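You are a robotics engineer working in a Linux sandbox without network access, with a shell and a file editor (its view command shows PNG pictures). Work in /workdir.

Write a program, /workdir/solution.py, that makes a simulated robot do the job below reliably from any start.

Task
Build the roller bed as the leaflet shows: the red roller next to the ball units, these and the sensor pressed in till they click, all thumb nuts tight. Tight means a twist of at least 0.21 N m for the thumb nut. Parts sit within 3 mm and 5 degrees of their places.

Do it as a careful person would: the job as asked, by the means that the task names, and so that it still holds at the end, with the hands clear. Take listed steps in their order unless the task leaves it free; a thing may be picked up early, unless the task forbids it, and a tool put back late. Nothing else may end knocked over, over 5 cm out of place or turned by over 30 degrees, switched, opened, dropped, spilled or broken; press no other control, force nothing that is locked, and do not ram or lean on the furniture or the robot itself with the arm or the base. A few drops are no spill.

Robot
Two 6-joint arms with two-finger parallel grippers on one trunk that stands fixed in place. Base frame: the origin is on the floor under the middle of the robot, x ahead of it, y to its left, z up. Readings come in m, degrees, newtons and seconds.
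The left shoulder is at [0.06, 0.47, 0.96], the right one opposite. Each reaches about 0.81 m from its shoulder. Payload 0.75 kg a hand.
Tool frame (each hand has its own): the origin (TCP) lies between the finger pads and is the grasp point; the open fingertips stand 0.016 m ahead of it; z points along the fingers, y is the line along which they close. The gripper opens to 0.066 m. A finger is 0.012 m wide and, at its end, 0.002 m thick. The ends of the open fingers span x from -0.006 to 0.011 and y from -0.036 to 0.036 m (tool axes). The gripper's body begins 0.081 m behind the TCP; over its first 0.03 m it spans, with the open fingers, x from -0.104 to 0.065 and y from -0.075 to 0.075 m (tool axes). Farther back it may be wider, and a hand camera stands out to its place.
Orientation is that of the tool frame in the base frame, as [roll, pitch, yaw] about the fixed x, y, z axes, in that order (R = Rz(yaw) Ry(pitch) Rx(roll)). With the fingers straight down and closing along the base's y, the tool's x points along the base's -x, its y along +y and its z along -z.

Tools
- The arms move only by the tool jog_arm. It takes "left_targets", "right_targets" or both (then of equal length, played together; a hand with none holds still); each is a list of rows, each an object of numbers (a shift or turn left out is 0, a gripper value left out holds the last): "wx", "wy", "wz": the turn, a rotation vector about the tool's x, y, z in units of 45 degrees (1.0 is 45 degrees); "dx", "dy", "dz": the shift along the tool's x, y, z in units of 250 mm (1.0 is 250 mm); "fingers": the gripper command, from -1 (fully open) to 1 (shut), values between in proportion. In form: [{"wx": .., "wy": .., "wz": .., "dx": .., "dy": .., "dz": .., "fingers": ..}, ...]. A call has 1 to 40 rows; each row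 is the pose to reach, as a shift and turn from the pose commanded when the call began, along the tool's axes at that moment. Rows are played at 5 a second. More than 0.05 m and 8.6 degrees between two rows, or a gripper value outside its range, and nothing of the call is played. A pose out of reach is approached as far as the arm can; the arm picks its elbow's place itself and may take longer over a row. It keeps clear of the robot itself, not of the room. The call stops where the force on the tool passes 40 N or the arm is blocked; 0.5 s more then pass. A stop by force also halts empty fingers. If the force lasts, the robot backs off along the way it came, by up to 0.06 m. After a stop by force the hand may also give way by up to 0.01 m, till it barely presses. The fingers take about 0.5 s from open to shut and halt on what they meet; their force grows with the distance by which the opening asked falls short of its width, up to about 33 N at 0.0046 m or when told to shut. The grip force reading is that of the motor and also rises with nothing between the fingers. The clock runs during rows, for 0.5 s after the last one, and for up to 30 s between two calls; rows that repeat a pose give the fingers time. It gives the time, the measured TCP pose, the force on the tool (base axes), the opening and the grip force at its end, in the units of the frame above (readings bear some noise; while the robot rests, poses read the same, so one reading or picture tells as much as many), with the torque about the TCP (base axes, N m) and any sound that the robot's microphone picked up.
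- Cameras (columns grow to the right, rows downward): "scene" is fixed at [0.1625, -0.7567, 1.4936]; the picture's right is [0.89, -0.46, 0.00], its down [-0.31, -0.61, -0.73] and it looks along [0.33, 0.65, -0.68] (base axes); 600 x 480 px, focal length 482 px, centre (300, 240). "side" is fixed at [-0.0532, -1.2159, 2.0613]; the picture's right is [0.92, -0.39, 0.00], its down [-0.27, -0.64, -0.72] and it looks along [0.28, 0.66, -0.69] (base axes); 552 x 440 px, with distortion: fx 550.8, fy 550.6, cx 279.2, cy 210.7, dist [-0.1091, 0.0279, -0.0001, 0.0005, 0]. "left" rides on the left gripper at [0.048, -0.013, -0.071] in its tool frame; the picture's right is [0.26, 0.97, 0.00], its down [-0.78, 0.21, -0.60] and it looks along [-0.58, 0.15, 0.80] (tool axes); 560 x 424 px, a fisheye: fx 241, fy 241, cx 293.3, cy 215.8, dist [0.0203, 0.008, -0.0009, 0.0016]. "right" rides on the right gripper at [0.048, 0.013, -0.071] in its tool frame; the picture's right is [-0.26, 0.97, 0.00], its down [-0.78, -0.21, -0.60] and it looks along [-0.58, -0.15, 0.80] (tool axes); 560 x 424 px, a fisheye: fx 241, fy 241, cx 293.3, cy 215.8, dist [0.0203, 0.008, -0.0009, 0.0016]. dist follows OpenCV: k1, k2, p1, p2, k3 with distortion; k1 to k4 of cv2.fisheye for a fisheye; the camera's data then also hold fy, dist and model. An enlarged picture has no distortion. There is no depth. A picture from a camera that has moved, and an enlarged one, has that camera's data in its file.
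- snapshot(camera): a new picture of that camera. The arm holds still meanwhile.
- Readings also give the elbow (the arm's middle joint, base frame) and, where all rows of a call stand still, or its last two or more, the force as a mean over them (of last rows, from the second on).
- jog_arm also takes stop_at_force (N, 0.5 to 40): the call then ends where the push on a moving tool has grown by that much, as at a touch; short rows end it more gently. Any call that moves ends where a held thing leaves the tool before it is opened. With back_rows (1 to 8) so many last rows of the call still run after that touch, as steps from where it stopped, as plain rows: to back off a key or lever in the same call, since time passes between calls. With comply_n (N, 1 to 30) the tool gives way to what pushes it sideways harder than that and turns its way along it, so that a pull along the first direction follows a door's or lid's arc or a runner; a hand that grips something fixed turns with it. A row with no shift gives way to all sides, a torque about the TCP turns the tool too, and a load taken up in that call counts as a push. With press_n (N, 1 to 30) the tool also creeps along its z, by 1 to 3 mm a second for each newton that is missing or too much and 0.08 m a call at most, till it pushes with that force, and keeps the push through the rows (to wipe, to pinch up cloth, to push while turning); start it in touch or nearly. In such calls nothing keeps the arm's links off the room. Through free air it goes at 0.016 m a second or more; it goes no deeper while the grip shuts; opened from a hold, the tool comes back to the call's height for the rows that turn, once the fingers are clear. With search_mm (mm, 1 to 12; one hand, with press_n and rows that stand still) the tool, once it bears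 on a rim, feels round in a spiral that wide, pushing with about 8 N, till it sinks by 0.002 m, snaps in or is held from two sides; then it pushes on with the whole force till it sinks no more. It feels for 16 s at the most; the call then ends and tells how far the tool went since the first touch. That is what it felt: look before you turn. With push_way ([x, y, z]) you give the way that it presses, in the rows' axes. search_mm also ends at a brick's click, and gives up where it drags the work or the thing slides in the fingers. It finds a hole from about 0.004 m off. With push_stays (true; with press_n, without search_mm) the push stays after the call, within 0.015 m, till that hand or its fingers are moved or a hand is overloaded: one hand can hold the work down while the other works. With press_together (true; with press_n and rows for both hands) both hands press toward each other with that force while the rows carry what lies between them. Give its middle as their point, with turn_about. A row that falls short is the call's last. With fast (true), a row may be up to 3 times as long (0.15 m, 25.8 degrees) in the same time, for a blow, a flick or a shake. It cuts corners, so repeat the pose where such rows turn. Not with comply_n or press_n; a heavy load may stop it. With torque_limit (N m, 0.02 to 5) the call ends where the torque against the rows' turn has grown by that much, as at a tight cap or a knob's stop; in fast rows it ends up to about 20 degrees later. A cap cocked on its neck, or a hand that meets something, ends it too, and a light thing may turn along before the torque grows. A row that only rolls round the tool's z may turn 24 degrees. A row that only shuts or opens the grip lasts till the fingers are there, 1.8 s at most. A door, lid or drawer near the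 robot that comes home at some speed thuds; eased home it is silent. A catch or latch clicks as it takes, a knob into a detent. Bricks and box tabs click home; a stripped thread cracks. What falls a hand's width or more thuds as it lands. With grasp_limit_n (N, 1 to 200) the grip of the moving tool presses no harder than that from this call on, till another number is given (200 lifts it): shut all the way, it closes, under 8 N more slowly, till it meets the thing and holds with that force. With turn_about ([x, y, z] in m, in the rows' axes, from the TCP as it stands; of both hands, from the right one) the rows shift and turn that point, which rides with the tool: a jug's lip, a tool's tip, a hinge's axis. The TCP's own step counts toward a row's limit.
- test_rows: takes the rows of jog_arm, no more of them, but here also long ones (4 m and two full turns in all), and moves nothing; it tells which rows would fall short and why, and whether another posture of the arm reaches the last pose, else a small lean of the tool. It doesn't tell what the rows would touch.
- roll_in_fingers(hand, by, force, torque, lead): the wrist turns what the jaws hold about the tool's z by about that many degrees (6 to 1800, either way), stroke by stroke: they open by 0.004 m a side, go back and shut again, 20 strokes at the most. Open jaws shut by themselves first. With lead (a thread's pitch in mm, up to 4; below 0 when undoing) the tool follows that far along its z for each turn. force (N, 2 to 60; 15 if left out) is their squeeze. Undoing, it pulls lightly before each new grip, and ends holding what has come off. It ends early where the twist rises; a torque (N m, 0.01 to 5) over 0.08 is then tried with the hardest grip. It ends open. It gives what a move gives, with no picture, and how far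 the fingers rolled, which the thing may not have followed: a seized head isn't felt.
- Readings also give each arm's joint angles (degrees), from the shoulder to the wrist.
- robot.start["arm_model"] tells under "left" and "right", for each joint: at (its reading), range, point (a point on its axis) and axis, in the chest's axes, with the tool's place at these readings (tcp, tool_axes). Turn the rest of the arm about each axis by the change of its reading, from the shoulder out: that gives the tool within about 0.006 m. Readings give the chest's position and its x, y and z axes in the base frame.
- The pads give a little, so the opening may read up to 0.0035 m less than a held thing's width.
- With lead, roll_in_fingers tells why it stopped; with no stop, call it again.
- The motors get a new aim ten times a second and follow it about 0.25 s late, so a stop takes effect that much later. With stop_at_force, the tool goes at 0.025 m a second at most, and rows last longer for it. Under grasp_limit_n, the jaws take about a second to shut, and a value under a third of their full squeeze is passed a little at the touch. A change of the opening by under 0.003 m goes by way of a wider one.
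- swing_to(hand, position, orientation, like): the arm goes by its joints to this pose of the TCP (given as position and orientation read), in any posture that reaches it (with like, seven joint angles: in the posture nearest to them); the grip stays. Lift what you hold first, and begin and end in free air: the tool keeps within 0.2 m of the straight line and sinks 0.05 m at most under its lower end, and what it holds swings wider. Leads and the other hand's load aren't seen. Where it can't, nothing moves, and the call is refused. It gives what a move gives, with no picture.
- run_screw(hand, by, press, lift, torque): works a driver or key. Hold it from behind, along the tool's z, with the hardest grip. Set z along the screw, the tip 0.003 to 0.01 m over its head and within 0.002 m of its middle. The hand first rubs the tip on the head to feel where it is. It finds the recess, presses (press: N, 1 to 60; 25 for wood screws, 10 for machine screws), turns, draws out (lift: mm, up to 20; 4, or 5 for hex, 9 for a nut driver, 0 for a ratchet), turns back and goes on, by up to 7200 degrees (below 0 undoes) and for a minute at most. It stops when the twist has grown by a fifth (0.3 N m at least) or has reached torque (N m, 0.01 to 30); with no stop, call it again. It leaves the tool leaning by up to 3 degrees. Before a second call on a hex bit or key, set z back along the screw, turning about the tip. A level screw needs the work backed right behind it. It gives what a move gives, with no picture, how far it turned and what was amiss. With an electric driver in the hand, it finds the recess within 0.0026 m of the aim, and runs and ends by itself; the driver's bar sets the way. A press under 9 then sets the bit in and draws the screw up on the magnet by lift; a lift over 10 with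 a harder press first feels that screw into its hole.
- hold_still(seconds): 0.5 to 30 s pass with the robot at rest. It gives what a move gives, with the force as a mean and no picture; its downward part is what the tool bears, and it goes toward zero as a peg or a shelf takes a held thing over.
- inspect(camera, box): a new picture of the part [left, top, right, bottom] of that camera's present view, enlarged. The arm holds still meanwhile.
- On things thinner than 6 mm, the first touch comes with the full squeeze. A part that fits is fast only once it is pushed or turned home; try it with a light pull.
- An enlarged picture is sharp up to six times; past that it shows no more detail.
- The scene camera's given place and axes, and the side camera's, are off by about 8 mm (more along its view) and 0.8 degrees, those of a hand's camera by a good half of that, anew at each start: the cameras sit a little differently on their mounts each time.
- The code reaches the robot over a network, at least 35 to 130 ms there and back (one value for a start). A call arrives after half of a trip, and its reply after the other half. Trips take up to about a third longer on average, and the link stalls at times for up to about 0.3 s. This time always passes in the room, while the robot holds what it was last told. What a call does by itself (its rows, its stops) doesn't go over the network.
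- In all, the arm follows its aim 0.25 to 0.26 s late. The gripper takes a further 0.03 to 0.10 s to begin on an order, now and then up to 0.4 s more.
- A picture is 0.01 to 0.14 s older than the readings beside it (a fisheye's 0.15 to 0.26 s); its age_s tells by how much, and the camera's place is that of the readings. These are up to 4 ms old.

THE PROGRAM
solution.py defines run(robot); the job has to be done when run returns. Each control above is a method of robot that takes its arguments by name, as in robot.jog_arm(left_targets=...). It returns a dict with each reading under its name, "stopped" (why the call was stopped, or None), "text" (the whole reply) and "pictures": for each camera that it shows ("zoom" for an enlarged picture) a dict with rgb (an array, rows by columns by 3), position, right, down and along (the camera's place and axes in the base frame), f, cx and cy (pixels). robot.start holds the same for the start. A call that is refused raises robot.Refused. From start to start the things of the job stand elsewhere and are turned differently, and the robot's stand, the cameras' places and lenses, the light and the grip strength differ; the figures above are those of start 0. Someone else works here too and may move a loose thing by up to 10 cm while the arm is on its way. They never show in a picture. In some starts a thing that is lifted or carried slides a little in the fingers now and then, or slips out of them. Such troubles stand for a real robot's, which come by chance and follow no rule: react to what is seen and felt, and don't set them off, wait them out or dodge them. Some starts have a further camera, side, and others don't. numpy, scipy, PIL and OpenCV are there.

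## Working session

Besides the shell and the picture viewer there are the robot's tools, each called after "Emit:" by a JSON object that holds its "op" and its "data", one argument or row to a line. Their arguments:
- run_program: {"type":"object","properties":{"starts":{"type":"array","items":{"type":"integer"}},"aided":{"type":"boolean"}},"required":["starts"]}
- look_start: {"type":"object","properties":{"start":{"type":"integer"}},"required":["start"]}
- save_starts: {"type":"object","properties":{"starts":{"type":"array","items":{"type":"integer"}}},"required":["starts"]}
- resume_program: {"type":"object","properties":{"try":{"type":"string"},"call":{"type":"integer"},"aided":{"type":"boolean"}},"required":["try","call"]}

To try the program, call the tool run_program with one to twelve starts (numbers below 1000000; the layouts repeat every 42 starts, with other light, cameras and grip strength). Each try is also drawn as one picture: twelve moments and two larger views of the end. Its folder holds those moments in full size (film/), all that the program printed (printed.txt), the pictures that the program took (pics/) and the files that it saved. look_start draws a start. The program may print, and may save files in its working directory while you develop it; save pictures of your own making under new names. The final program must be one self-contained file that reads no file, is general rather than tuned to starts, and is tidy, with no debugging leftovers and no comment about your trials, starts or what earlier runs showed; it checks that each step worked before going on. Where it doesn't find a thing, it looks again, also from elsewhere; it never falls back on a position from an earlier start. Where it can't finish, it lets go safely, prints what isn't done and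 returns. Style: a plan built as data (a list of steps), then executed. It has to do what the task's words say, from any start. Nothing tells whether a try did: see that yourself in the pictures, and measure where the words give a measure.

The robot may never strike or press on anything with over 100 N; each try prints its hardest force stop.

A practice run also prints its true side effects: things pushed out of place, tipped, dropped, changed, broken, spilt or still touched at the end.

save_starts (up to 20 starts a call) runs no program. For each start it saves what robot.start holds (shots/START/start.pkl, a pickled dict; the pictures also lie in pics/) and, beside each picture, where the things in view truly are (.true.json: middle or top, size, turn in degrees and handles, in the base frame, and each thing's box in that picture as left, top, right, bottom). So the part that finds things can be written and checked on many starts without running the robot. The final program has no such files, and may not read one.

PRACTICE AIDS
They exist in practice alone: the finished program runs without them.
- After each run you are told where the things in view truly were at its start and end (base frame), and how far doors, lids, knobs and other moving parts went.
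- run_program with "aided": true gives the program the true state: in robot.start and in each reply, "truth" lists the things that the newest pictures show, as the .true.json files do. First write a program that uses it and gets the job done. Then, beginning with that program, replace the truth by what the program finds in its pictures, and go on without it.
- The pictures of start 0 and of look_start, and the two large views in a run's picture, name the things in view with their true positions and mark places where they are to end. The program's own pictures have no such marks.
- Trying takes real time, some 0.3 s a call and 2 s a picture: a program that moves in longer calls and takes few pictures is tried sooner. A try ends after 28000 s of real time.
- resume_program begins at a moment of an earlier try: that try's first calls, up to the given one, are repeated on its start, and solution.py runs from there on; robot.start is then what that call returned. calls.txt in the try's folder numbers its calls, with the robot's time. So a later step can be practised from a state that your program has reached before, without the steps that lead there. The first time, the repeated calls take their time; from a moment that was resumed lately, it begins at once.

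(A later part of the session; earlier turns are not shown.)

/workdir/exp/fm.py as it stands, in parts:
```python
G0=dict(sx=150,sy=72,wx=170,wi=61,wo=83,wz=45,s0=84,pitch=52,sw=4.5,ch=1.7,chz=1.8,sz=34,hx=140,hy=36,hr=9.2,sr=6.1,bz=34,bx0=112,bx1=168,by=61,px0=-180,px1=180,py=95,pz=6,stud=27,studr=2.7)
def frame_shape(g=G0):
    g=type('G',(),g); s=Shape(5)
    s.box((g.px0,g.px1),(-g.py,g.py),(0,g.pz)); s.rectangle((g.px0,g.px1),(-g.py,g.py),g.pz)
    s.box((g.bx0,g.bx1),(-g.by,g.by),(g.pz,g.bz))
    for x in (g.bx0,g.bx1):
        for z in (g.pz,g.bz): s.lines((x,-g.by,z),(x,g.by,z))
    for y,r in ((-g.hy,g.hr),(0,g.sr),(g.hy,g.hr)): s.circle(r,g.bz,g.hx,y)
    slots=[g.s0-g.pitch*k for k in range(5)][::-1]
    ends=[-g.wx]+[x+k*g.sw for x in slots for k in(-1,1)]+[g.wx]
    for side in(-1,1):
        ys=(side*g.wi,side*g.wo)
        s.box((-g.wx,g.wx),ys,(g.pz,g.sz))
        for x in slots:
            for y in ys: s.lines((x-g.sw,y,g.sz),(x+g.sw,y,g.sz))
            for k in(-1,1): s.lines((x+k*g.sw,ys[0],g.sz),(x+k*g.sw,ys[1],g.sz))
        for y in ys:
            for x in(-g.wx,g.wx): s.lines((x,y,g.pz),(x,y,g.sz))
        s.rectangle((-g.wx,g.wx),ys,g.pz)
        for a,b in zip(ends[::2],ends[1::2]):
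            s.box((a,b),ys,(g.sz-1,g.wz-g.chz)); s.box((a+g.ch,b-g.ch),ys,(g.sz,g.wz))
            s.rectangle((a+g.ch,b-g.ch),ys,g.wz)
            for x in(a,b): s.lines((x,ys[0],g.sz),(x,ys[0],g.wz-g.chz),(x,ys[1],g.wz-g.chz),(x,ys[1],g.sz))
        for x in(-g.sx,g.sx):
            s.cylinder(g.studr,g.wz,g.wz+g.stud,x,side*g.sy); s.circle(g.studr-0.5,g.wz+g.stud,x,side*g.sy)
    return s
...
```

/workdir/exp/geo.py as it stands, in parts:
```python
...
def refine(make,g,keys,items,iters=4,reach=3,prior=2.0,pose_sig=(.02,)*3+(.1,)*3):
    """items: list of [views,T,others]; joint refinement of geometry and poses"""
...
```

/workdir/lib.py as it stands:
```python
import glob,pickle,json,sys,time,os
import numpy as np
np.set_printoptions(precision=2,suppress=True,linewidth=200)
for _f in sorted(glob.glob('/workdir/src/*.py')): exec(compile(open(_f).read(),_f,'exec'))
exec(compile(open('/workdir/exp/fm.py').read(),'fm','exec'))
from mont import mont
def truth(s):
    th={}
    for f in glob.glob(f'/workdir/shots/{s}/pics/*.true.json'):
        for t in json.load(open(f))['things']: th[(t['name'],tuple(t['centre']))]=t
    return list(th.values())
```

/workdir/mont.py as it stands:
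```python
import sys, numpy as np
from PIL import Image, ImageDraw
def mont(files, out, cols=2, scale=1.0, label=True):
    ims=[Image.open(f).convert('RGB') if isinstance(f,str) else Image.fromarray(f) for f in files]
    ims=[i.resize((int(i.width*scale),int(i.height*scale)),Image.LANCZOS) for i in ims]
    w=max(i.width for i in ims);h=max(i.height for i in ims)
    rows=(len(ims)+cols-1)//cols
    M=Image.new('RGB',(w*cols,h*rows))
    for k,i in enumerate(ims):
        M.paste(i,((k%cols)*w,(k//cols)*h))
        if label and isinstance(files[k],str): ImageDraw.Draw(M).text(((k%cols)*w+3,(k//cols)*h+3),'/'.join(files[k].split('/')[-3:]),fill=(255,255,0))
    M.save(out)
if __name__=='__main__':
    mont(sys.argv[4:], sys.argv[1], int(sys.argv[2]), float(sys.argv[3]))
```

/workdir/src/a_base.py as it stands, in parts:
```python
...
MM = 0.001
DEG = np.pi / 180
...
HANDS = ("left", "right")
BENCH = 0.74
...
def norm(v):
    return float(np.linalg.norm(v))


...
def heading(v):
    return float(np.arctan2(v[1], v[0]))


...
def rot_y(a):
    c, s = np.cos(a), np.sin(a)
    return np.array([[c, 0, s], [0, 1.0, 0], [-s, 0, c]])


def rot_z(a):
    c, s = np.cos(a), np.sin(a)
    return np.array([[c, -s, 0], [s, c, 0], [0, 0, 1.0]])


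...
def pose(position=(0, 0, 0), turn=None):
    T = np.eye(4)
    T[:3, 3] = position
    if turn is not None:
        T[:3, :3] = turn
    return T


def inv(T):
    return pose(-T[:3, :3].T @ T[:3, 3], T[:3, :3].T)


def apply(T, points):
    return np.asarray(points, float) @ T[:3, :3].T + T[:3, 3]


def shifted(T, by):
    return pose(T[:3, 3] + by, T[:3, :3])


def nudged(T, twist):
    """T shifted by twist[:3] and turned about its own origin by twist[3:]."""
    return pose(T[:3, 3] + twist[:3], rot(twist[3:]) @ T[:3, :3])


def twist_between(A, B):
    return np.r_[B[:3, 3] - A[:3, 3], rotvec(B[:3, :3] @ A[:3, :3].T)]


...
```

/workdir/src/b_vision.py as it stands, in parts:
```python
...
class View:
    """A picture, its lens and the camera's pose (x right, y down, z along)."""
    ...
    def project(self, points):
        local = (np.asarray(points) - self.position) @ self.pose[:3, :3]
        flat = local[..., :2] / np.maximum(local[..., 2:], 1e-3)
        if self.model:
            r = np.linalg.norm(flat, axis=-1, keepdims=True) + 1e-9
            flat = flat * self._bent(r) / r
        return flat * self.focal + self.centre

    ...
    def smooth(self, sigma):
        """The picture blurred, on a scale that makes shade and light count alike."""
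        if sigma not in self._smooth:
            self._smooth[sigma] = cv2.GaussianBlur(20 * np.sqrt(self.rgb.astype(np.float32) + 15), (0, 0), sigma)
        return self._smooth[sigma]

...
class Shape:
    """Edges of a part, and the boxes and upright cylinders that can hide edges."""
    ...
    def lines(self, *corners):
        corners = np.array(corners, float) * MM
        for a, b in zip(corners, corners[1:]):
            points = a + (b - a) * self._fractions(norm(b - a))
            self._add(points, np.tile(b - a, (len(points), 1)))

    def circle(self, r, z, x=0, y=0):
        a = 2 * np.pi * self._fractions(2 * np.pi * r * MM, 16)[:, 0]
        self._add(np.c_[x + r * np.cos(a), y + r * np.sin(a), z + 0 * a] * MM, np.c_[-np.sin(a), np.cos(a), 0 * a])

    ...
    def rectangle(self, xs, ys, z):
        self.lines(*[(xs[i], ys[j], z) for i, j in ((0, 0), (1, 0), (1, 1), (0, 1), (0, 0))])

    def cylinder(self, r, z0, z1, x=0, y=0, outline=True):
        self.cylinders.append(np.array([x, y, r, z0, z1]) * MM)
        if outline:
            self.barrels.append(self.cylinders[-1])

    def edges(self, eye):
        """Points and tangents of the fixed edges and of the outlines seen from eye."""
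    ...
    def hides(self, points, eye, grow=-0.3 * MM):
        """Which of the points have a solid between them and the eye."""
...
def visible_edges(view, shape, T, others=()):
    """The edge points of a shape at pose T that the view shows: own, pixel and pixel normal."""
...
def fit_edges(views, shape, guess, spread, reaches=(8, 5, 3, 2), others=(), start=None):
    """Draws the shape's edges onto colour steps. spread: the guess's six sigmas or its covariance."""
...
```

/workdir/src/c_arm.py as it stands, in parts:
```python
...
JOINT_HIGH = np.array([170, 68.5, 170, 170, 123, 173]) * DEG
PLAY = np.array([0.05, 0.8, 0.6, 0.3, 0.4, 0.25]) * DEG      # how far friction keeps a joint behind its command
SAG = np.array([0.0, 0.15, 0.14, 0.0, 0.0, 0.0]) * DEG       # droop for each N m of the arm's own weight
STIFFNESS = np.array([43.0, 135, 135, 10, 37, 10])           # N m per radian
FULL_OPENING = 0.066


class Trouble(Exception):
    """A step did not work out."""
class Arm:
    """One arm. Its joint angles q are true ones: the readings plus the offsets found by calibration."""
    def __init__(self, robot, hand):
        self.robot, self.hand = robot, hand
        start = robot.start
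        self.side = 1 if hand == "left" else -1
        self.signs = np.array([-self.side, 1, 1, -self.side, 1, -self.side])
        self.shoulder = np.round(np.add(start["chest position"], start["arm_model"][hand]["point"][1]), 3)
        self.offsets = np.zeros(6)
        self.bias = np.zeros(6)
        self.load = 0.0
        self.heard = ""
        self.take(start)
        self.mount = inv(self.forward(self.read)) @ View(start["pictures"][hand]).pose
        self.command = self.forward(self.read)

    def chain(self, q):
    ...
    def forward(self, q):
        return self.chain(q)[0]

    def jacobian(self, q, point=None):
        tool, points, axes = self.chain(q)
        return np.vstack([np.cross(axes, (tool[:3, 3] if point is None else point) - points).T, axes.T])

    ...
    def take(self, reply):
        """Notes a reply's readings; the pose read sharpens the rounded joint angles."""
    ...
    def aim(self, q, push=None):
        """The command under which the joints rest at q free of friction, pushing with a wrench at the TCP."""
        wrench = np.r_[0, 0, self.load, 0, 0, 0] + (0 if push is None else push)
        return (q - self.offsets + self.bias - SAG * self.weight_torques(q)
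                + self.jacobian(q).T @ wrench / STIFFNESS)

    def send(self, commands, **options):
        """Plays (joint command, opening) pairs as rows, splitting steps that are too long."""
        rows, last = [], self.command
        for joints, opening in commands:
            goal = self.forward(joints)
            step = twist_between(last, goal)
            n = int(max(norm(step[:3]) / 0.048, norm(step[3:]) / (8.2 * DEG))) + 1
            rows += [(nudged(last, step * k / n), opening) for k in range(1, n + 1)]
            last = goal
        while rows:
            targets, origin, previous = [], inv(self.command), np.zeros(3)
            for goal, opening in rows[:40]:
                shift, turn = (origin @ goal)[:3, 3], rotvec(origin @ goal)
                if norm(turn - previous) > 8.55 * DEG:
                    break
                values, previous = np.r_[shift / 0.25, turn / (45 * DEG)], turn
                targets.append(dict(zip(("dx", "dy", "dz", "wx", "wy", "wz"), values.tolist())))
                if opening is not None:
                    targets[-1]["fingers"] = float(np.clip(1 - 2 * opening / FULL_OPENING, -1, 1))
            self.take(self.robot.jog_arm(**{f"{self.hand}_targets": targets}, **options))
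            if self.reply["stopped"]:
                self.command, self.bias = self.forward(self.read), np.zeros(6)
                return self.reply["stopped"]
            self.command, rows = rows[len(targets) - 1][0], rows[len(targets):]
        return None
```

View /workdir/tmp/a.png

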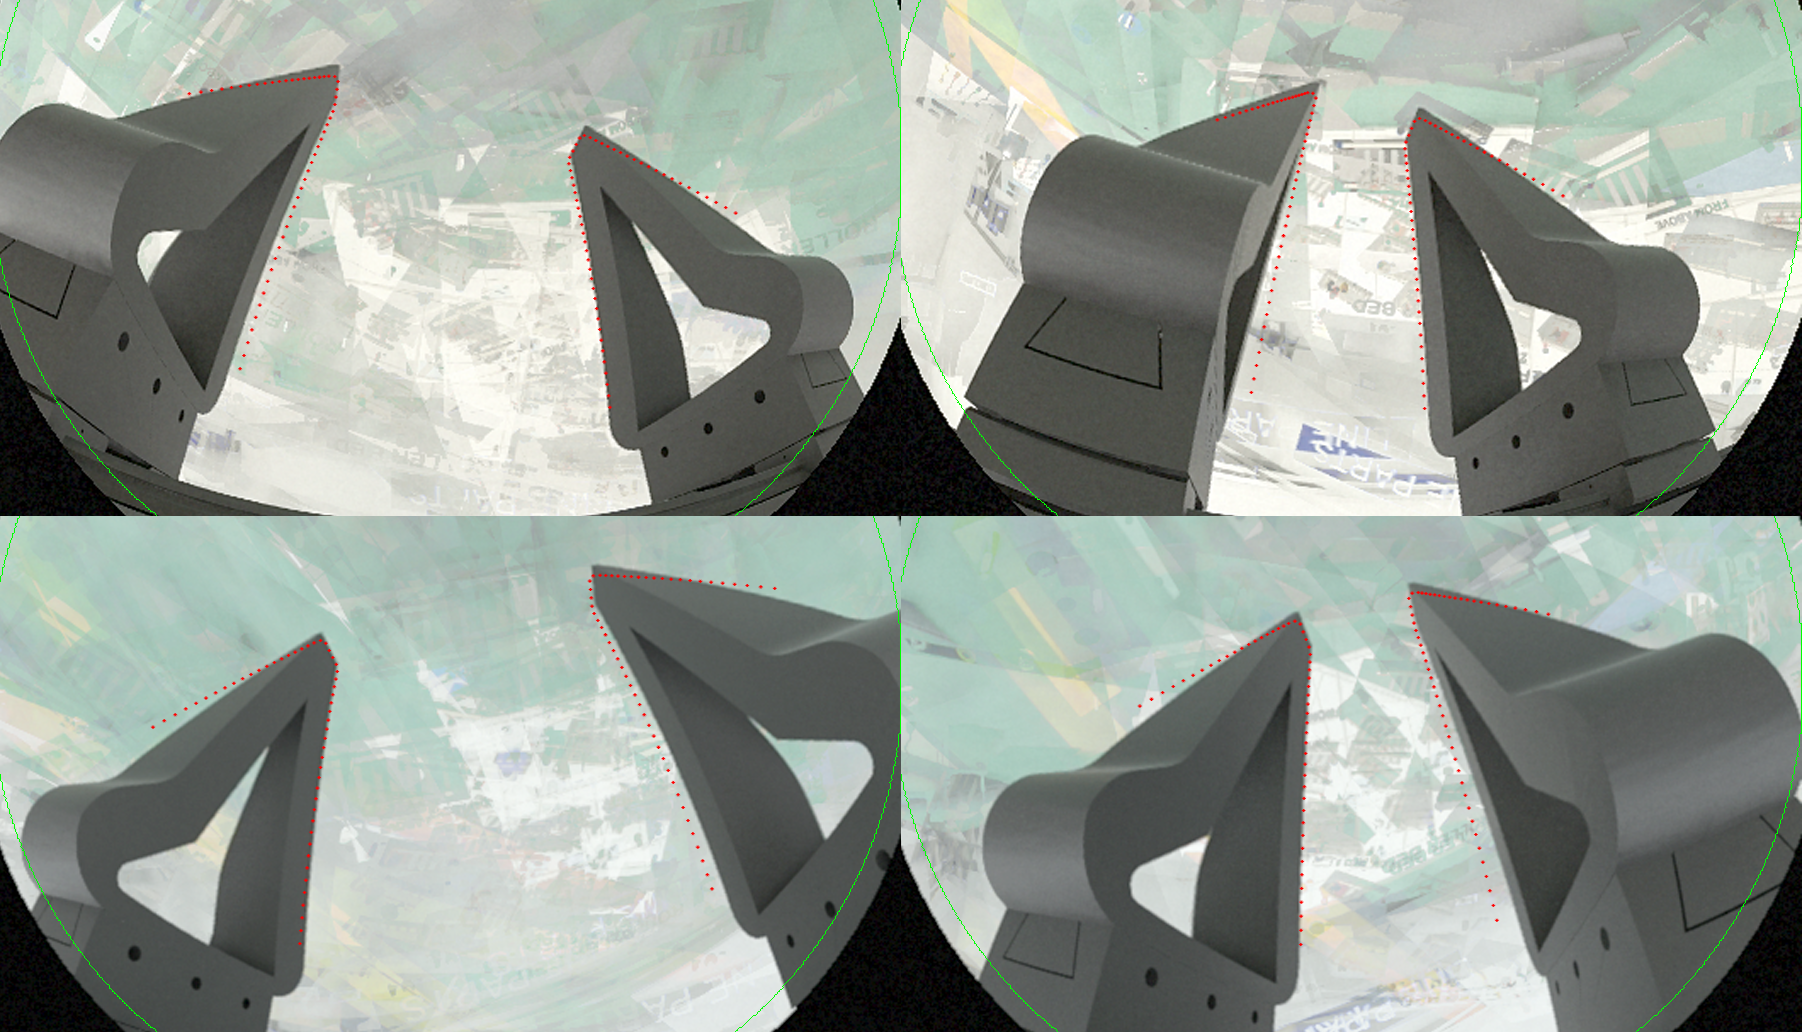

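```bash
cd /workdir; cat > tmp/t.py <<'EOF'
from exp.geo import *
import copy
V=pickle.load(open('tmp/V.pkl','rb'))
def mkf(g):
    g=type('G',(),g);s=Shape(1.5)
    for k in(-1,1):
        y=33+g.y0
        s.lines((g.xb0,k*(y+g.sl),-45),(g.xt0,k*y,g.zt),(g.xt1,k*y,g.zt))
        s.lines((g.xt1,k*(y+g.t),g.zt),(g.xm,k*(y+g.wm),-5),(g.xb1,k*(y+g.w),-25))
    return s
g=dict(y0=0,xb0=-18,sl=5,xt0=-2.5,xt1=7.5,zt=16,t=1.5,xb1=19,w=14,xm=13.5,wm=8)
items=[]
for a,b in zip(V[::2],V[1::2]):
    vs=[a[3]]
    for k in(-1,1):
        v=copy.copy(b[3]);v.pose=shifted(v.pose,(0,k*0.02,0));v.usable=v.usable.copy()
        mid=b[3].project(np.array([[0,0,.03],[-.02,0,-.055]]));yy,xx=np.mgrid[:424,:560]
        v.usable&=(k*(xx-np.interp(yy,mid[:,1],mid[:,0]))>0);v.usable[:,:190]=0;v.usable[:,400:]=0
        w=copy.copy(v);own,px,_=visible_edges(w,mkf(g),np.eye(4))
        for u in px[own[:,1]*k<0]: cv2.circle(v.usable,(int(u[0]),int(u[1])),8,0,-1)
        vs.append(v)
    items.append([vs,np.eye(4),()])
for reach in (6,3):
    for it in range(4):
        for i in items: i[1]=np.eye(4)
        g=refine(mkf,g,[k for k in g if k!='zt'],items,1,reach,pose_sig=(.0004,)*3+(.004,)*3) if 1 else g
for i,a in zip(items,V[::2]): tw=twist_between(np.eye(4),i[1]);print(a[:2],tw[:3]*1000,tw[3:]/DEG)
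EOF
./py tmp/t.py | tail -8
```

```text
0 score 0.999 max step 0.04
y0=0.09(0.04) xb0=-23.25(0.26) sl=6.18(0.10) xt0=-1.13(0.20) xt1=8.66(0.23) t=1.80(0.41) xb1=16.93(0.22) w=19.65(0.39) xm=12.99(0.20) wm=10.75(0.30)
(0, 'left') [ 0.11 -0.01  0.52] [-0.03  0.    0.09]
(0, 'right') [-0.32  0.57 -0.16] [ 0.04  0.03 -0.34]
(2, 'left') [-0.83 -0.13 -0.63] [-0.2  -0.01  0.13]
(2, 'right') [-0.47  0.26 -0.49] [ 0.08 -0.   -0.36]
(12, 'left') [ 0.66  0.67 -0.29] [ 0.03 -0.01  0.02]
(12, 'right') [ 0.   -0.31 -1.09] [-0.01 -0.08  0.03]
```

```bash
cd /workdir; python3 - <<'EOF'
s=open('src/c_arm.py').read()
s=s.replace("PLAY = np.array([0.05, 0.8, 0.6, 0.3, 0.4, 0.25]) * DEG      #","PLAY = np.array([0.14, 0.7, 0.45, 0.2, 0.33, 0.2]) * DEG     #")
s=s.replace("STIFFNESS = np.array([43.0, 135, 135, 10, 37, 10])           #","STIFFNESS = np.array([78.0, 255, 227, 50, 120, 10.4])        #")
s=s[:s.index("    def send(self")]
s+='''    def joints_for(self, T, near=None):
        q = self.solve(T, self.q if near is None else near)
        if q is None:
            raise Trouble(f"a pose is out of the {self.hand} arm's reach")
        return q

    def along(self, path, opening=None, push=None, rest=1):
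        """Commands that lead the joints along a path, ahead of their friction, and leave them relaxed."""
        commands, last, lead = [], self.q, np.zeros(6)
        for q in path:
            lead = np.clip(lead + (q - last) / (0.06 * DEG), -1, 1)
            commands.append((self.aim(q, push) + lead * PLAY, opening))
            last = q
        return commands + [commands[-1]] * rest + [(self.aim(last, push), opening)] * (rest > 0)

    def line(self, T, steps, origin=None):
        """Joint angles along the straight way to a pose."""
        path = [self.q if origin is None else origin]
        begin = self.forward(path[0])
        way = twist_between(begin, T)
        goal = self.joints_for(T, path[0])
        for k in range(1, steps + 1):
            q = self.solve(nudged(begin, way * k / steps), path[-1])
            path.append(path[0] + (goal - path[0]) * k / steps if q is None else q)
        return path[1:]

    def steps_to(self, T, speed):
        way = twist_between(self.tool, T)
        return int(max(norm(way[:3]) / (speed * ROW_TIME), norm(way[3:]) / (7 * DEG))) + 1

    def glide(self, T, speed=0.1, opening=None, push=None, rest=1, **options):
        return play({self: self.along(self.line(T, self.steps_to(T, speed)), opening, push, rest)}, **options)

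    def grip(self, opening, rows=3, **options):
        return play({self: [(self.aim(self.q), opening)] * rows}, **options)

    def anchor(self):
        """Makes the commanded pose known again after a stop. The hand has to be in free air."""
        if not self.anchored:
            self.bias = np.zeros(6)
            self.swing(self.aim(self.q))

    def swing(self, joints):
        T = self.forward(joints)
        self.take(self.robot.swing_to(
            hand=self.hand, position=T[:3, 3].tolist(), like=np.insert(joints * self.signs / DEG, 2, 0).tolist(),
            orientation=Rotation.from_matrix(T[:3, :3]).as_euler("xyz", degrees=True).tolist()))
        self.anchored = not self.reply["stopped"]
        self.command = T if self.anchored else self.forward(self.read)

    def look(self, at=None, radius=0.05):
        """A picture of the hand camera; with at, an enlarged one of that radius round that point."""
        camera = self.tool @ self.mount
        if at is None:
            picture = self.robot.snapshot(camera=self.hand)["pictures"][self.hand]
        else:
            self.lens.pose = camera
            half = np.clip(self.lens.focal[0] * np.arctan2(radius, norm(at - camera[:3, 3])), 45, 150)
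            size = np.array(self.lens.usable.shape[::-1])
            middle = np.clip(self.lens.project(at), half, size - half)
            box = [int(v) for v in np.r_[middle - half, middle + half]]
            picture = self.robot.inspect(camera=self.hand, box=box)["pictures"]["zoom"]
        view = View(picture)
        view.pose, view.read = camera, self.read
        for piece in finger_pieces(self.opening, 1.0):
            outline = np.clip(view.project(apply(self.tool, piece)), -3000, 3000).astype(np.int32)
            cv2.fillConvexPoly(view.usable, cv2.convexHull(outline), 0)
        return view


def play(commands, **options):
    """Plays lists of (joint command, opening), one for each arm, as rows. Returns why it was stopped."""
    arms = list(commands)
    most = (25.5 if options.get("fast") else 8.55) * DEG
    rows, last = [], [arm.command for arm in arms]
    for stage in zip(*commands.values()):
        goals = [arm.forward(joints) for arm, (joints, _) in zip(arms, stage)]
        ways = [twist_between(a, b) for a, b in zip(last, goals)]
        n = int(max(max(norm(way[:3]) / 0.048, norm(way[3:]) / (0.96 * most)) for way in ways)) + 1
        rows += [[(nudged(a, way * k / n), opening) for a, way, (_, opening) in zip(last, ways, stage)]
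                 for k in range(1, n + 1)]
        last = goals
    while rows:
        moves = np.array([[twist_between(np.eye(4), inv(arm.command) @ goal) for arm, (goal, _) in zip(arms, row)]
                          for row in rows[:40]])
        jumps = np.linalg.norm(np.diff(moves[:, :, 3:], axis=0), axis=2).max(1, initial=0) > most
        count = 1 + int(np.argmax(np.r_[jumps, True]))
        targets = {f"{arm.hand}_targets": [as_row(moves[k, i], rows[k][i][1]) for k in range(count)]
                   for i, arm in enumerate(arms)}
        reply = arms[0].robot.jog_arm(**targets, **options)
        for arm, (goal, _) in zip(arms, rows[count - 1]):
            arm.take(reply)
            arm.command = goal
            if reply["stopped"]:
                arm.command, arm.bias, arm.anchored = arm.forward(arm.read), np.zeros(6), False
        if reply["stopped"]:
            return reply["stopped"]
        rows = rows[count:]
    return None


def as_row(move, opening):
    row = dict(zip(("dx", "dy", "dz", "wx", "wy", "wz"), np.r_[move[:3] / 0.25, move[3:] / (45 * DEG)].tolist()))
    if opening is not None:
        row["fingers"] = float(np.clip(1 - 2 * opening / FULL_OPENING, -1, 1))
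    return row


def settle(goals, within=0.7 * MM, tries=6):
    """Corrects arms in free air till each tool is read that near its goal (twice that in height)."""
    for _ in range(tries):
        commands = {}
        for arm, T in goals.items():
            miss = twist_between(arm.tool, T)
            if max(norm(miss[:2]), abs(miss[2]) / 2, norm(miss[3:]) * 0.04) > within:
                q = arm.joints_for(T)
                arm.bias = np.clip(arm.bias + 0.2 * (q - arm.q), -1.0 * DEG, 1.0 * DEG)
                commands[arm] = arm.along([q])
        if not commands:
            return True
        if play(commands):
            return False
    return False


def hull_points(corners, n=6):
    """Points on all lines between the corners of a convex body, in metres."""
    corners = np.array(corners, float) * MM
    i, j = np.triu_indices(len(corners), 1)
    return (corners[i] + (corners[j] - corners[i]) * np.linspace(0, 1, n)[:, None, None]).reshape(-1, 3)


# A finger's sections from the tip back, in mm of the tool frame: z, x from and to, y beyond half the opening.
FINGER = [(16, -1.1, 8.7, 0.1, 1.9), (-5, -8.7, 13, 2.2, 10.8), (-25, -16, 17, 4.2, 19.7),
          (-42, -22.3, 21, 6, 24), (-50, -26, 28, 6.5, 25), (-60, -26, 28, 6.5, 25), (-81, -22, 18, 7, 26)]


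def finger_pieces(opening, grow=0.0):
    return [hull_points([(x, side * (opening / MM / 2 + y), z + grow) for z, x0, x1, y0, y1 in pair
                         for x in (x0 - grow, x1 + grow) for y in (y0 - grow, y1 + grow)], 4)
            for side in (-1, 1) for pair in zip(FINGER, FINGER[1:])]


def finger_outline(opening):
    shape = Shape(2)
    for side in (-1, 1):
        inner = [(x0, side * (opening / MM / 2 + y0), z) for z, x0, _, y0, _ in FINGER[:4]]
        outer = [(x1, side * (opening / MM / 2 + y1), z) for z, _, x1, _, y1 in FINGER[:3]]
        shape.lines((outer[0][0], *inner[0][1:]), *inner)
        shape.lines(*outer)
    return shape


'''
s=s.replace("FULL_OPENING = 0.066\n","FULL_OPENING = 0.066\nROW_TIME = 0.2\nDOWN = rot_y(np.pi)\n")
s=s.replace('''        self.mount = inv(self.forward(self.read)) @ View(start["pictures"][hand]).pose
        self.command = self.forward(self.read)
''','''        self.lens = View(start["pictures"][hand])
        self.mount = self.given_mount = inv(self.forward(self.read)) @ self.lens.pose
        self.command, self.anchored = self.forward(self.read), False
''')
open('src/c_arm.py','w').write(s)

s=open('src/b_vision.py').read()
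s+='''def search_edges(view, shape, poses, shifts, blur=2.5):
    """For each pose, the shift at which most of its edges meet edges of like direction; best first."""
    image = view.smooth(0.8)
    gx, gy = cv2.Sobel(image, cv2.CV_32F, 1, 0) / 4, cv2.Sobel(image, cv2.CV_32F, 0, 1) / 4
    xx, xy, yy = (gx * gx).sum(2), (gx * gy).sum(2), (gy * gy).sum(2)
    strength = np.clip((np.sqrt(xx + yy) - 4) / 12, 0, 1) * view.usable
    angle = 0.5 * np.arctan2(2 * xy, xx - yy)
    maps = np.array([cv2.GaussianBlur(strength * np.square(np.square(np.square(np.cos(angle - a)))), (0, 0), blur)
                     for a in np.float32(np.arange(8) * np.pi / 8)])
    maps = np.pad((maps - 0.5 * np.roll(maps, 4, 0))[:, 1:-1, 1:-1], ((0, 0), (1, 1), (1, 1)))
    found = []
    for T in poses:
        eye = apply(inv(T), view.position)
        own, tangents = shape.edges(eye)
        keep = np.flatnonzero(~shape.hides(own, eye))
        keep = keep[::1 + len(keep) // 300]
        points = apply(T, own[keep])
        along = view.project(points + 1e-4 * tangents[keep] @ T[:3, :3].T) - view.project(points)
        kind = np.round(np.arctan2(-along[:, 0], along[:, 1]) / np.pi * 8).astype(int) % 8
        pixels = np.clip(np.round(view.project(points + shifts[:, None])), 0, np.array(maps.shape[:0:-1]) - 1)
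        marks = maps[kind, pixels[..., 1].astype(int), pixels[..., 0].astype(int)].mean(1)
        found.append((marks.max(), shifted(T, shifts[marks.argmax()])))
    return [T for _, T in sorted(found, key=lambda item: -item[0])]


def grid(half_x, half_y, step):
    return np.array([(x, y, 0) for x in np.arange(-half_x, half_x + 1e-9, step)
                     for y in np.arange(-half_y, half_y + 1e-9, step)])


'''
open('src/b_vision.py','w').write(s)
EOF
cat > src/d_shapes.py <<'EOF'
# ---------------------------------------------------------------- the parts (mm; the frame's x points at its block)

SLOTS = [84, 32, -20, -72, -124]
STUD_X, STUD_Y, STUD_TOP = 150, 72, 72
WALL_TOP, BLOCK_TOP, HOLE_X, HOLE_Y = 45, 34, 140, 36


def frame_shape():
    shape = Shape(5)
    shape.box((-180, 180), (-95, 95), (0, 6))
    shape.rectangle((-180, 180), (-95, 95), 6)
    shape.box((112, 168), (-61, 61), (6, BLOCK_TOP))
    for x in (112, 168):
        for z in (6, BLOCK_TOP):
            shape.lines((x, -61, z), (x, 61, z))
    ends = [-170] + [x + side * 4.5 for x in SLOTS[::-1] for side in (-1, 1)] + [170]
    for side in (-1, 1):
        ys = (side * 61, side * 83)
        shape.box((-170, 170), ys, (6, BLOCK_TOP))
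        shape.rectangle((-170, 170), ys, 6)
        for x in (-170, 170):
            for y in ys:
                shape.lines((x, y, 6), (x, y, BLOCK_TOP))
        for a, b in zip(ends[::2], ends[1::2]):
            shape.box((a, b), ys, (BLOCK_TOP - 1, WALL_TOP - 1.8))
            shape.box((a + 1.7, b - 1.7), ys, (BLOCK_TOP, WALL_TOP))
            shape.rectangle((a + 1.7, b - 1.7), ys, WALL_TOP)
            for x in (a, b):
                shape.lines((x, ys[0], BLOCK_TOP), (x, ys[0], WALL_TOP - 1.8), (x, ys[1], WALL_TOP - 1.8),
                            (x, ys[1], BLOCK_TOP))
        for x in SLOTS:
            shape.rectangle((x - 4.5, x + 4.5), ys, BLOCK_TOP)
        for x in (-STUD_X, STUD_X):
            shape.cylinder(2.7, WALL_TOP, STUD_TOP, x, side * STUD_Y)
            shape.circle(2.2, STUD_TOP, x, side * STUD_Y)
    shape.spacing = 1.5 * MM
    for y, r in ((-HOLE_Y, 9.2), (0, 6.1), (HOLE_Y, 9.2)):
        shape.circle(r, BLOCK_TOP, HOLE_X, y)
    return shape


FRAME = frame_shape()


EOF
cat > src/e_calib.py <<'EOF'
# ---------------------------------------------------------------- calibration

class Calibration:
    """The frame's place and both arms' joint offsets and camera mounts, from hand pictures of the frame."""

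    ARM_SPREAD = np.r_[np.array([0.7, 0.7, 0.7, 2.5, 2.5, 2.5]) * DEG, [3.5 * MM] * 3, [0.45 * DEG] * 3]

    def __init__(self, arms):
        self.arms = list(arms)
        self.frame = None
        self.values = np.zeros(4 + 12 * len(self.arms))
        self.spread = np.r_[0.2, 0.2, 2 * MM, 0.3, np.tile(self.ARM_SPREAD, len(self.arms))]
        self.covariance = np.diag(self.spread ** 2)
        self.sightings = []

    def begin(self, T):
        self.origin = self.frame = pose((*T[:2, 3], BENCH), rot_z(heading(T[:, 0])))

    def slopes(self, arm, read, of_frame):
        """The camera's pose, that of the frame or tool, and how the values move it as the camera sees it."""
        q = read + arm.offsets
        tool = arm.forward(q)
        camera, target = tool @ arm.mount, self.frame if of_frame else tool
        J, first = np.zeros((6, len(self.values))), 4 + 12 * self.arms.index(arm)
        if of_frame:
            J[[0, 1, 2, 5], [0, 1, 2, 3]] = 1
            J[:, first:first + 6] = -arm.jacobian(q, target[:3, 3])
        J[:3, first + 6:first + 9] = J[3:, first + 9:first + 12] = -tool[:3, :3]
        J[:3, first + 9:first + 12] = -np.cross(tool[:3, :3].T, target[:3, 3] - camera[:3, 3]).T
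        return camera, target, J

    def add(self, arm, view, fit, of_frame=True):
        floor = np.repeat([0.25 * MM, 0.08 * DEG] if of_frame else [0.3 * MM, 0.5 * DEG], 3)
        weight = np.linalg.inv(np.linalg.inv(fit.information + np.eye(6)) + np.diag(floor ** 2))
        self.sightings.append((arm, view.read, of_frame, view.pose, fit.pose, weight))
        self.solve()

    def solve(self):
        for lap in range(6):
            H, b = np.diag(self.spread ** -2), -self.values / self.spread ** 2
            self.misfits = []
            for arm, read, of_frame, assumed, seen, weight in self.sightings:
                camera, target, J = self.slopes(arm, read, of_frame)
                back = assumed @ inv(camera)
                J = np.kron(np.eye(2), back[:3, :3]) @ J
                gap = twist_between(back @ target, seen)
                self.misfits.append(gap @ weight @ gap)
                trust = weight / (1 + self.misfits[-1] / (15 if lap else 1000))
                H, b = H + J.T @ trust @ J, b + J.T @ trust @ gap
            self.covariance = np.linalg.inv(H)
            self.values = self.values + self.covariance @ b
            self.frame = nudged(self.origin, np.r_[self.values[:3], 0, 0, self.values[3]])
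            for arm, own in zip(self.arms, self.values[4:].reshape(-1, 12)):
                arm.offsets, arm.mount = own[:6], nudged(arm.given_mount, own[6:])

    def sight_frame(self, arm, view, others=()):
        """Fits the frame in a hand picture and learns from it. Tells whether it was seen well."""
        view.pose, _, J = self.slopes(arm, view.read, True)
        spread = 4 * J @ self.covariance @ J.T + np.diag(np.repeat([1.0 * MM, 0.3 * DEG], 3) ** 2)
        doubt = np.sqrt(spread[0, 0] + spread[1, 1])
        if doubt < 4 * MM:
            fit = fit_edges([view], FRAME, self.frame, spread, (5, 3, 2, 2), others)
        else:
            turned = [self.frame @ pose(turn=rot_z(a * DEG)) for a in np.linspace(-1, 1, 7) * min(8, 200 * doubt)]
            half = min(0.05, 1.2 * doubt)
            fits = [fit_edges([view], FRAME, self.frame, spread, (10, 7, 5, 4, 3, 2, 2), others, start)
                    for start in search_edges(view, FRAME, turned, grid(half, half, 0.004))[:2] + [self.frame]]
            fit = max(fits, key=lambda fit: fit.score)
        good = fit.score > 0.5 and fit.count > 120
        if good:
            self.add(arm, view, fit)
            view.pose = self.slopes(arm, view.read, True)[0]
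        dbg("sight", arm.hand, "doubt %.1f score %.2f n %d" % (doubt / MM, fit.score, fit.count), np.round(self.misfits[-1:]))
        return good

    def sight_fingers(self, arm, view):
        view.pose = arm.tool @ arm.mount
        fit = fit_edges([view], finger_outline(arm.opening), arm.tool, [4 * MM] * 3 + [0.5 * DEG] * 3,
                        (24, 16, 10, 6, 3, 2))
        dbg("fingers", arm.hand, fit.score, twist_between(arm.tool, fit.pose) * 1000)
        if fit.score > 0.85:
            self.add(arm, view, fit, of_frame=False)


EOF
sed -i 's/^def frame_shape(g=G0)/def frame_shape_g(g=G0)/' exp/fm.py; sed -i 's/^from mont import mont/from mont import mont\ndef dbg(*a): print(*a)/' lib.py
cat > tmp/t.py <<'EOF'
from lib import *
class FR:
    def __init__(s,st): s.start=st
    def snapshot(s,camera): return {'pictures':{camera:s.pic}}
for s in (0,2,12):
    log=pickle.load(open(f'runs/005_start{s}/log.pkl','rb'));r=FR(log[0]['r']);arms={h:Arm(r,h) for h in HANDS};c=Calibration(arms.values());c.begin(pickle.load(open('exp/frames.pkl','rb'))[s]);c.solve()
    import lib; lib.dbg=print if s==0 else lambda *a:0
    t=time.time();n={h:0 for h in HANDS};VV=[]
    for e in log:
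        if e.get('kind')=='pic' and e['tag']=='cal':
            a=arms[e['c']];a.take({**e['state'],'text':''});r.pic=e['pic'];n[a.hand]+=1
            if n[a.hand]>6: lib.dbg=lambda *a:0
            if n[a.hand]==1:
                v=View(e['pic']);v.read=a.read;c.sight_fingers(a,v)
            v=a.look();c.sight_frame(a,v);VV.append((a,v))
            if n[a.hand] in(6,12,22): print(s,a.hand,n[a.hand],a.offsets/DEG,twist_between(a.given_mount,a.mount)*1000,c.frame[:3,3]*1000)
    print(np.round(c.misfits),time.time()-t)
    c.sightings=[x for x in c.sightings if not x[2]]+[x for x in c.sightings if x[2]];k=sum(not x[2] for x in c.sightings)
    for a,v in VV: 
        if c.sight_frame(a,v): c.sightings.pop(k)
    c.solve();print(np.round(c.misfits))
    for a in arms.values(): print('   ',a.hand,a.offsets/DEG,twist_between(a.given_mount,a.mount)*1000,c.frame[:3,3]*1000)
EOF
./py tmp/t.py
```

```text
fingers right 1.0 [ 0.33  3.57  1.73 -6.11  4.13  6.75]
sight right doubt 568.1 score 0.70 n 990 [0.]
sight right doubt 9.3 score 0.74 n 857 [0.]
sight right doubt 4.0 score 0.75 n 821 [1.]
sight right doubt 1.9 score 0.70 n 669 [0.]
sight right doubt 2.0 score 0.69 n 878 [1.]
sight right doubt 1.7 score 0.72 n 1037 [1.]
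0 right 6 [-0.    0.2  -0.55  0.38  1.85  1.41] [ 0.75 -3.98  1.52 -5.63 -5.96  4.35] [570.66 -28.83 740.5 ]
0 right 12 [-0.    0.12 -0.45  0.42  1.85  1.39] [ 0.6  -3.89  1.57 -5.14 -5.75  4.43] [570.23 -28.95 740.61]
0 right 22 [-0.    0.1  -0.4   0.44  1.83  1.38] [ 0.54 -3.71  1.53 -4.67 -5.72  4.52] [570.1  -28.87 740.63]
0 left 6 [-0.68  0.01 -0.19  1.55  0.84 -2.23] [ 3.36 -5.44 -5.54 -3.66  4.84 -2.25] [571.59 -30.52 740.4 ]
0 left 12 [-0.71  0.02 -0.14  1.56  0.72 -2.23] [ 3.23 -5.24 -5.64 -3.75  5.88 -2.01] [571.73 -30.71 740.03]
[1. 2. 3. 1. 0. 1. 2. 1. 3. 1. 0. 0. 2. 2. 0. 0. 0. 1. 0. 1. 3. 2. 2. 1. 1. 2. 1. 1. 3. 0. 1. 1. 1. 0. 2.] 3.209951400756836
[2. 2. 1. 2. 1. 0. 1. 2. 1. 3. 1. 0. 0. 2. 2. 0. 0. 1. 1. 0. 1. 3. 2. 0. 1. 2. 1. 1. 3. 0. 1. 1. 1. 0. 1.]
    left [-0.72  0.02 -0.13  1.57  0.71 -2.23] [ 3.2  -5.25 -5.63 -3.87  5.95 -2.04] [571.78 -30.76 740.05]
    right [-0.22  0.14 -0.38  0.44  1.78  1.41] [ 0.57 -3.64  1.65 -4.38 -5.88  4.62] [571.78 -30.76 740.05]
2 right 6 [ 0.   -0.12 -0.21  0.25  1.68 -2.82] [ 3.01 -1.88  0.32 -4.18 -7.39  2.06] [ 470.56 -129.99  741.02]
2 right 12 [ 0.   -0.13 -0.19  0.25  1.65 -2.88] [ 2.79 -1.74  0.3  -3.99 -7.03  2.17] [ 470.5  -129.87  740.94]
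2 right 22 [ 0.   -0.12 -0.15  0.23  1.59 -2.82] [ 2.68 -1.6   0.25 -3.1  -7.    2.19] [ 470.74 -129.89  740.88]
2 left 6 [-1.17  0.05  0.24  3.54  0.47  0.61] [  0.55  -3.97   3.24 -13.37   2.65  -1.45] [ 470.32 -129.04  740.62]
2 left 12 [-1.22 -0.05  0.59  3.68  0.32  0.45] [  0.4   -3.93   3.07 -12.61   0.38  -1.04] [ 469.93 -128.46  740.26]
[2. 3. 8. 1. 2. 2. 1. 1. 3. 2. 5. 1. 2. 3. 1. 1. 0. 0. 0. 2. 1. 2. 3. 8. 2. 6. 2. 1. 5. 1. 1. 7. 6. 1. 4. 2.] 3.991393804550171
[2. 8. 1. 5. 1. 1. 2. 1. 1. 3. 2. 5. 1. 2. 3. 1. 1. 0. 0. 1. 2. 1. 1. 3. 1. 4. 2. 1. 6. 1. 1. 6. 6. 1. 4. 2.]
    left [-1.22 -0.06  0.6   3.68  0.31  0.44] [  0.39  -3.91   3.07 -12.5    0.34  -1.02] [ 469.95 -128.38  740.21]
    right [ 0.18 -0.02 -0.19  0.26  1.54 -2.8 ] [ 2.71 -1.48  0.42 -2.37 -7.25  2.43] [ 469.95 -128.38  740.21]
12 right 6 [ 0.   -0.2  -0.14  0.04 -1.77  3.38] [-0.46 -1.52 -3.23  2.19 -6.73  1.41] [482.76  20.11 739.96]
12 right 12 [ 0.   -0.24 -0.08  0.02 -1.81  3.4 ] [-0.66 -1.46 -3.33  2.06 -6.41  1.47] [482.67  20.   740.18]
12 right 22 [ 0.   -0.35  0.01  0.02 -1.83  3.44] [-0.74 -1.36 -3.37  3.55 -6.32  1.53] [482.78  19.65 740.75]
12 left 6 [-0.21  0.04 -0.14  1.42 -0.86 -1.37] [-4.91 -3.59  3.49  0.64 -0.67 -0.37] [479.7   22.39 740.76]
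12 left 12 [-0.2   0.1  -0.09  1.42 -0.92 -1.33] [-4.95 -3.64  3.51  0.65 -2.1  -0.38] [479.74  22.42 740.2 ]
[1. 2. 4. 2. 2. 2. 2. 2. 2. 2. 2. 1. 3. 1. 2. 1. 1. 0. 2. 1. 1. 1. 1. 0. 1. 1. 1. 0. 1. 2. 2. 2. 1. 1. 1. 1.] 3.2745563983917236
[1. 0. 1. 2. 1. 2. 1. 2. 2. 1. 2. 2. 1. 3. 1. 2. 2. 0. 0. 2. 1. 1. 1. 1. 1. 1. 1. 0. 1. 2. 2. 2. 1. 1. 1. 1.]
    left [-0.19  0.1  -0.09  1.43 -0.92 -1.33] [-4.94 -3.63  3.51  0.74 -2.25 -0.37] [479.73  22.45 740.23]
    right [ 0.37 -0.3   0.01  0.02 -1.87  3.45] [-0.68 -1.25 -3.21  4.09 -6.6   1.67] [479.73  22.45 740.23]
```

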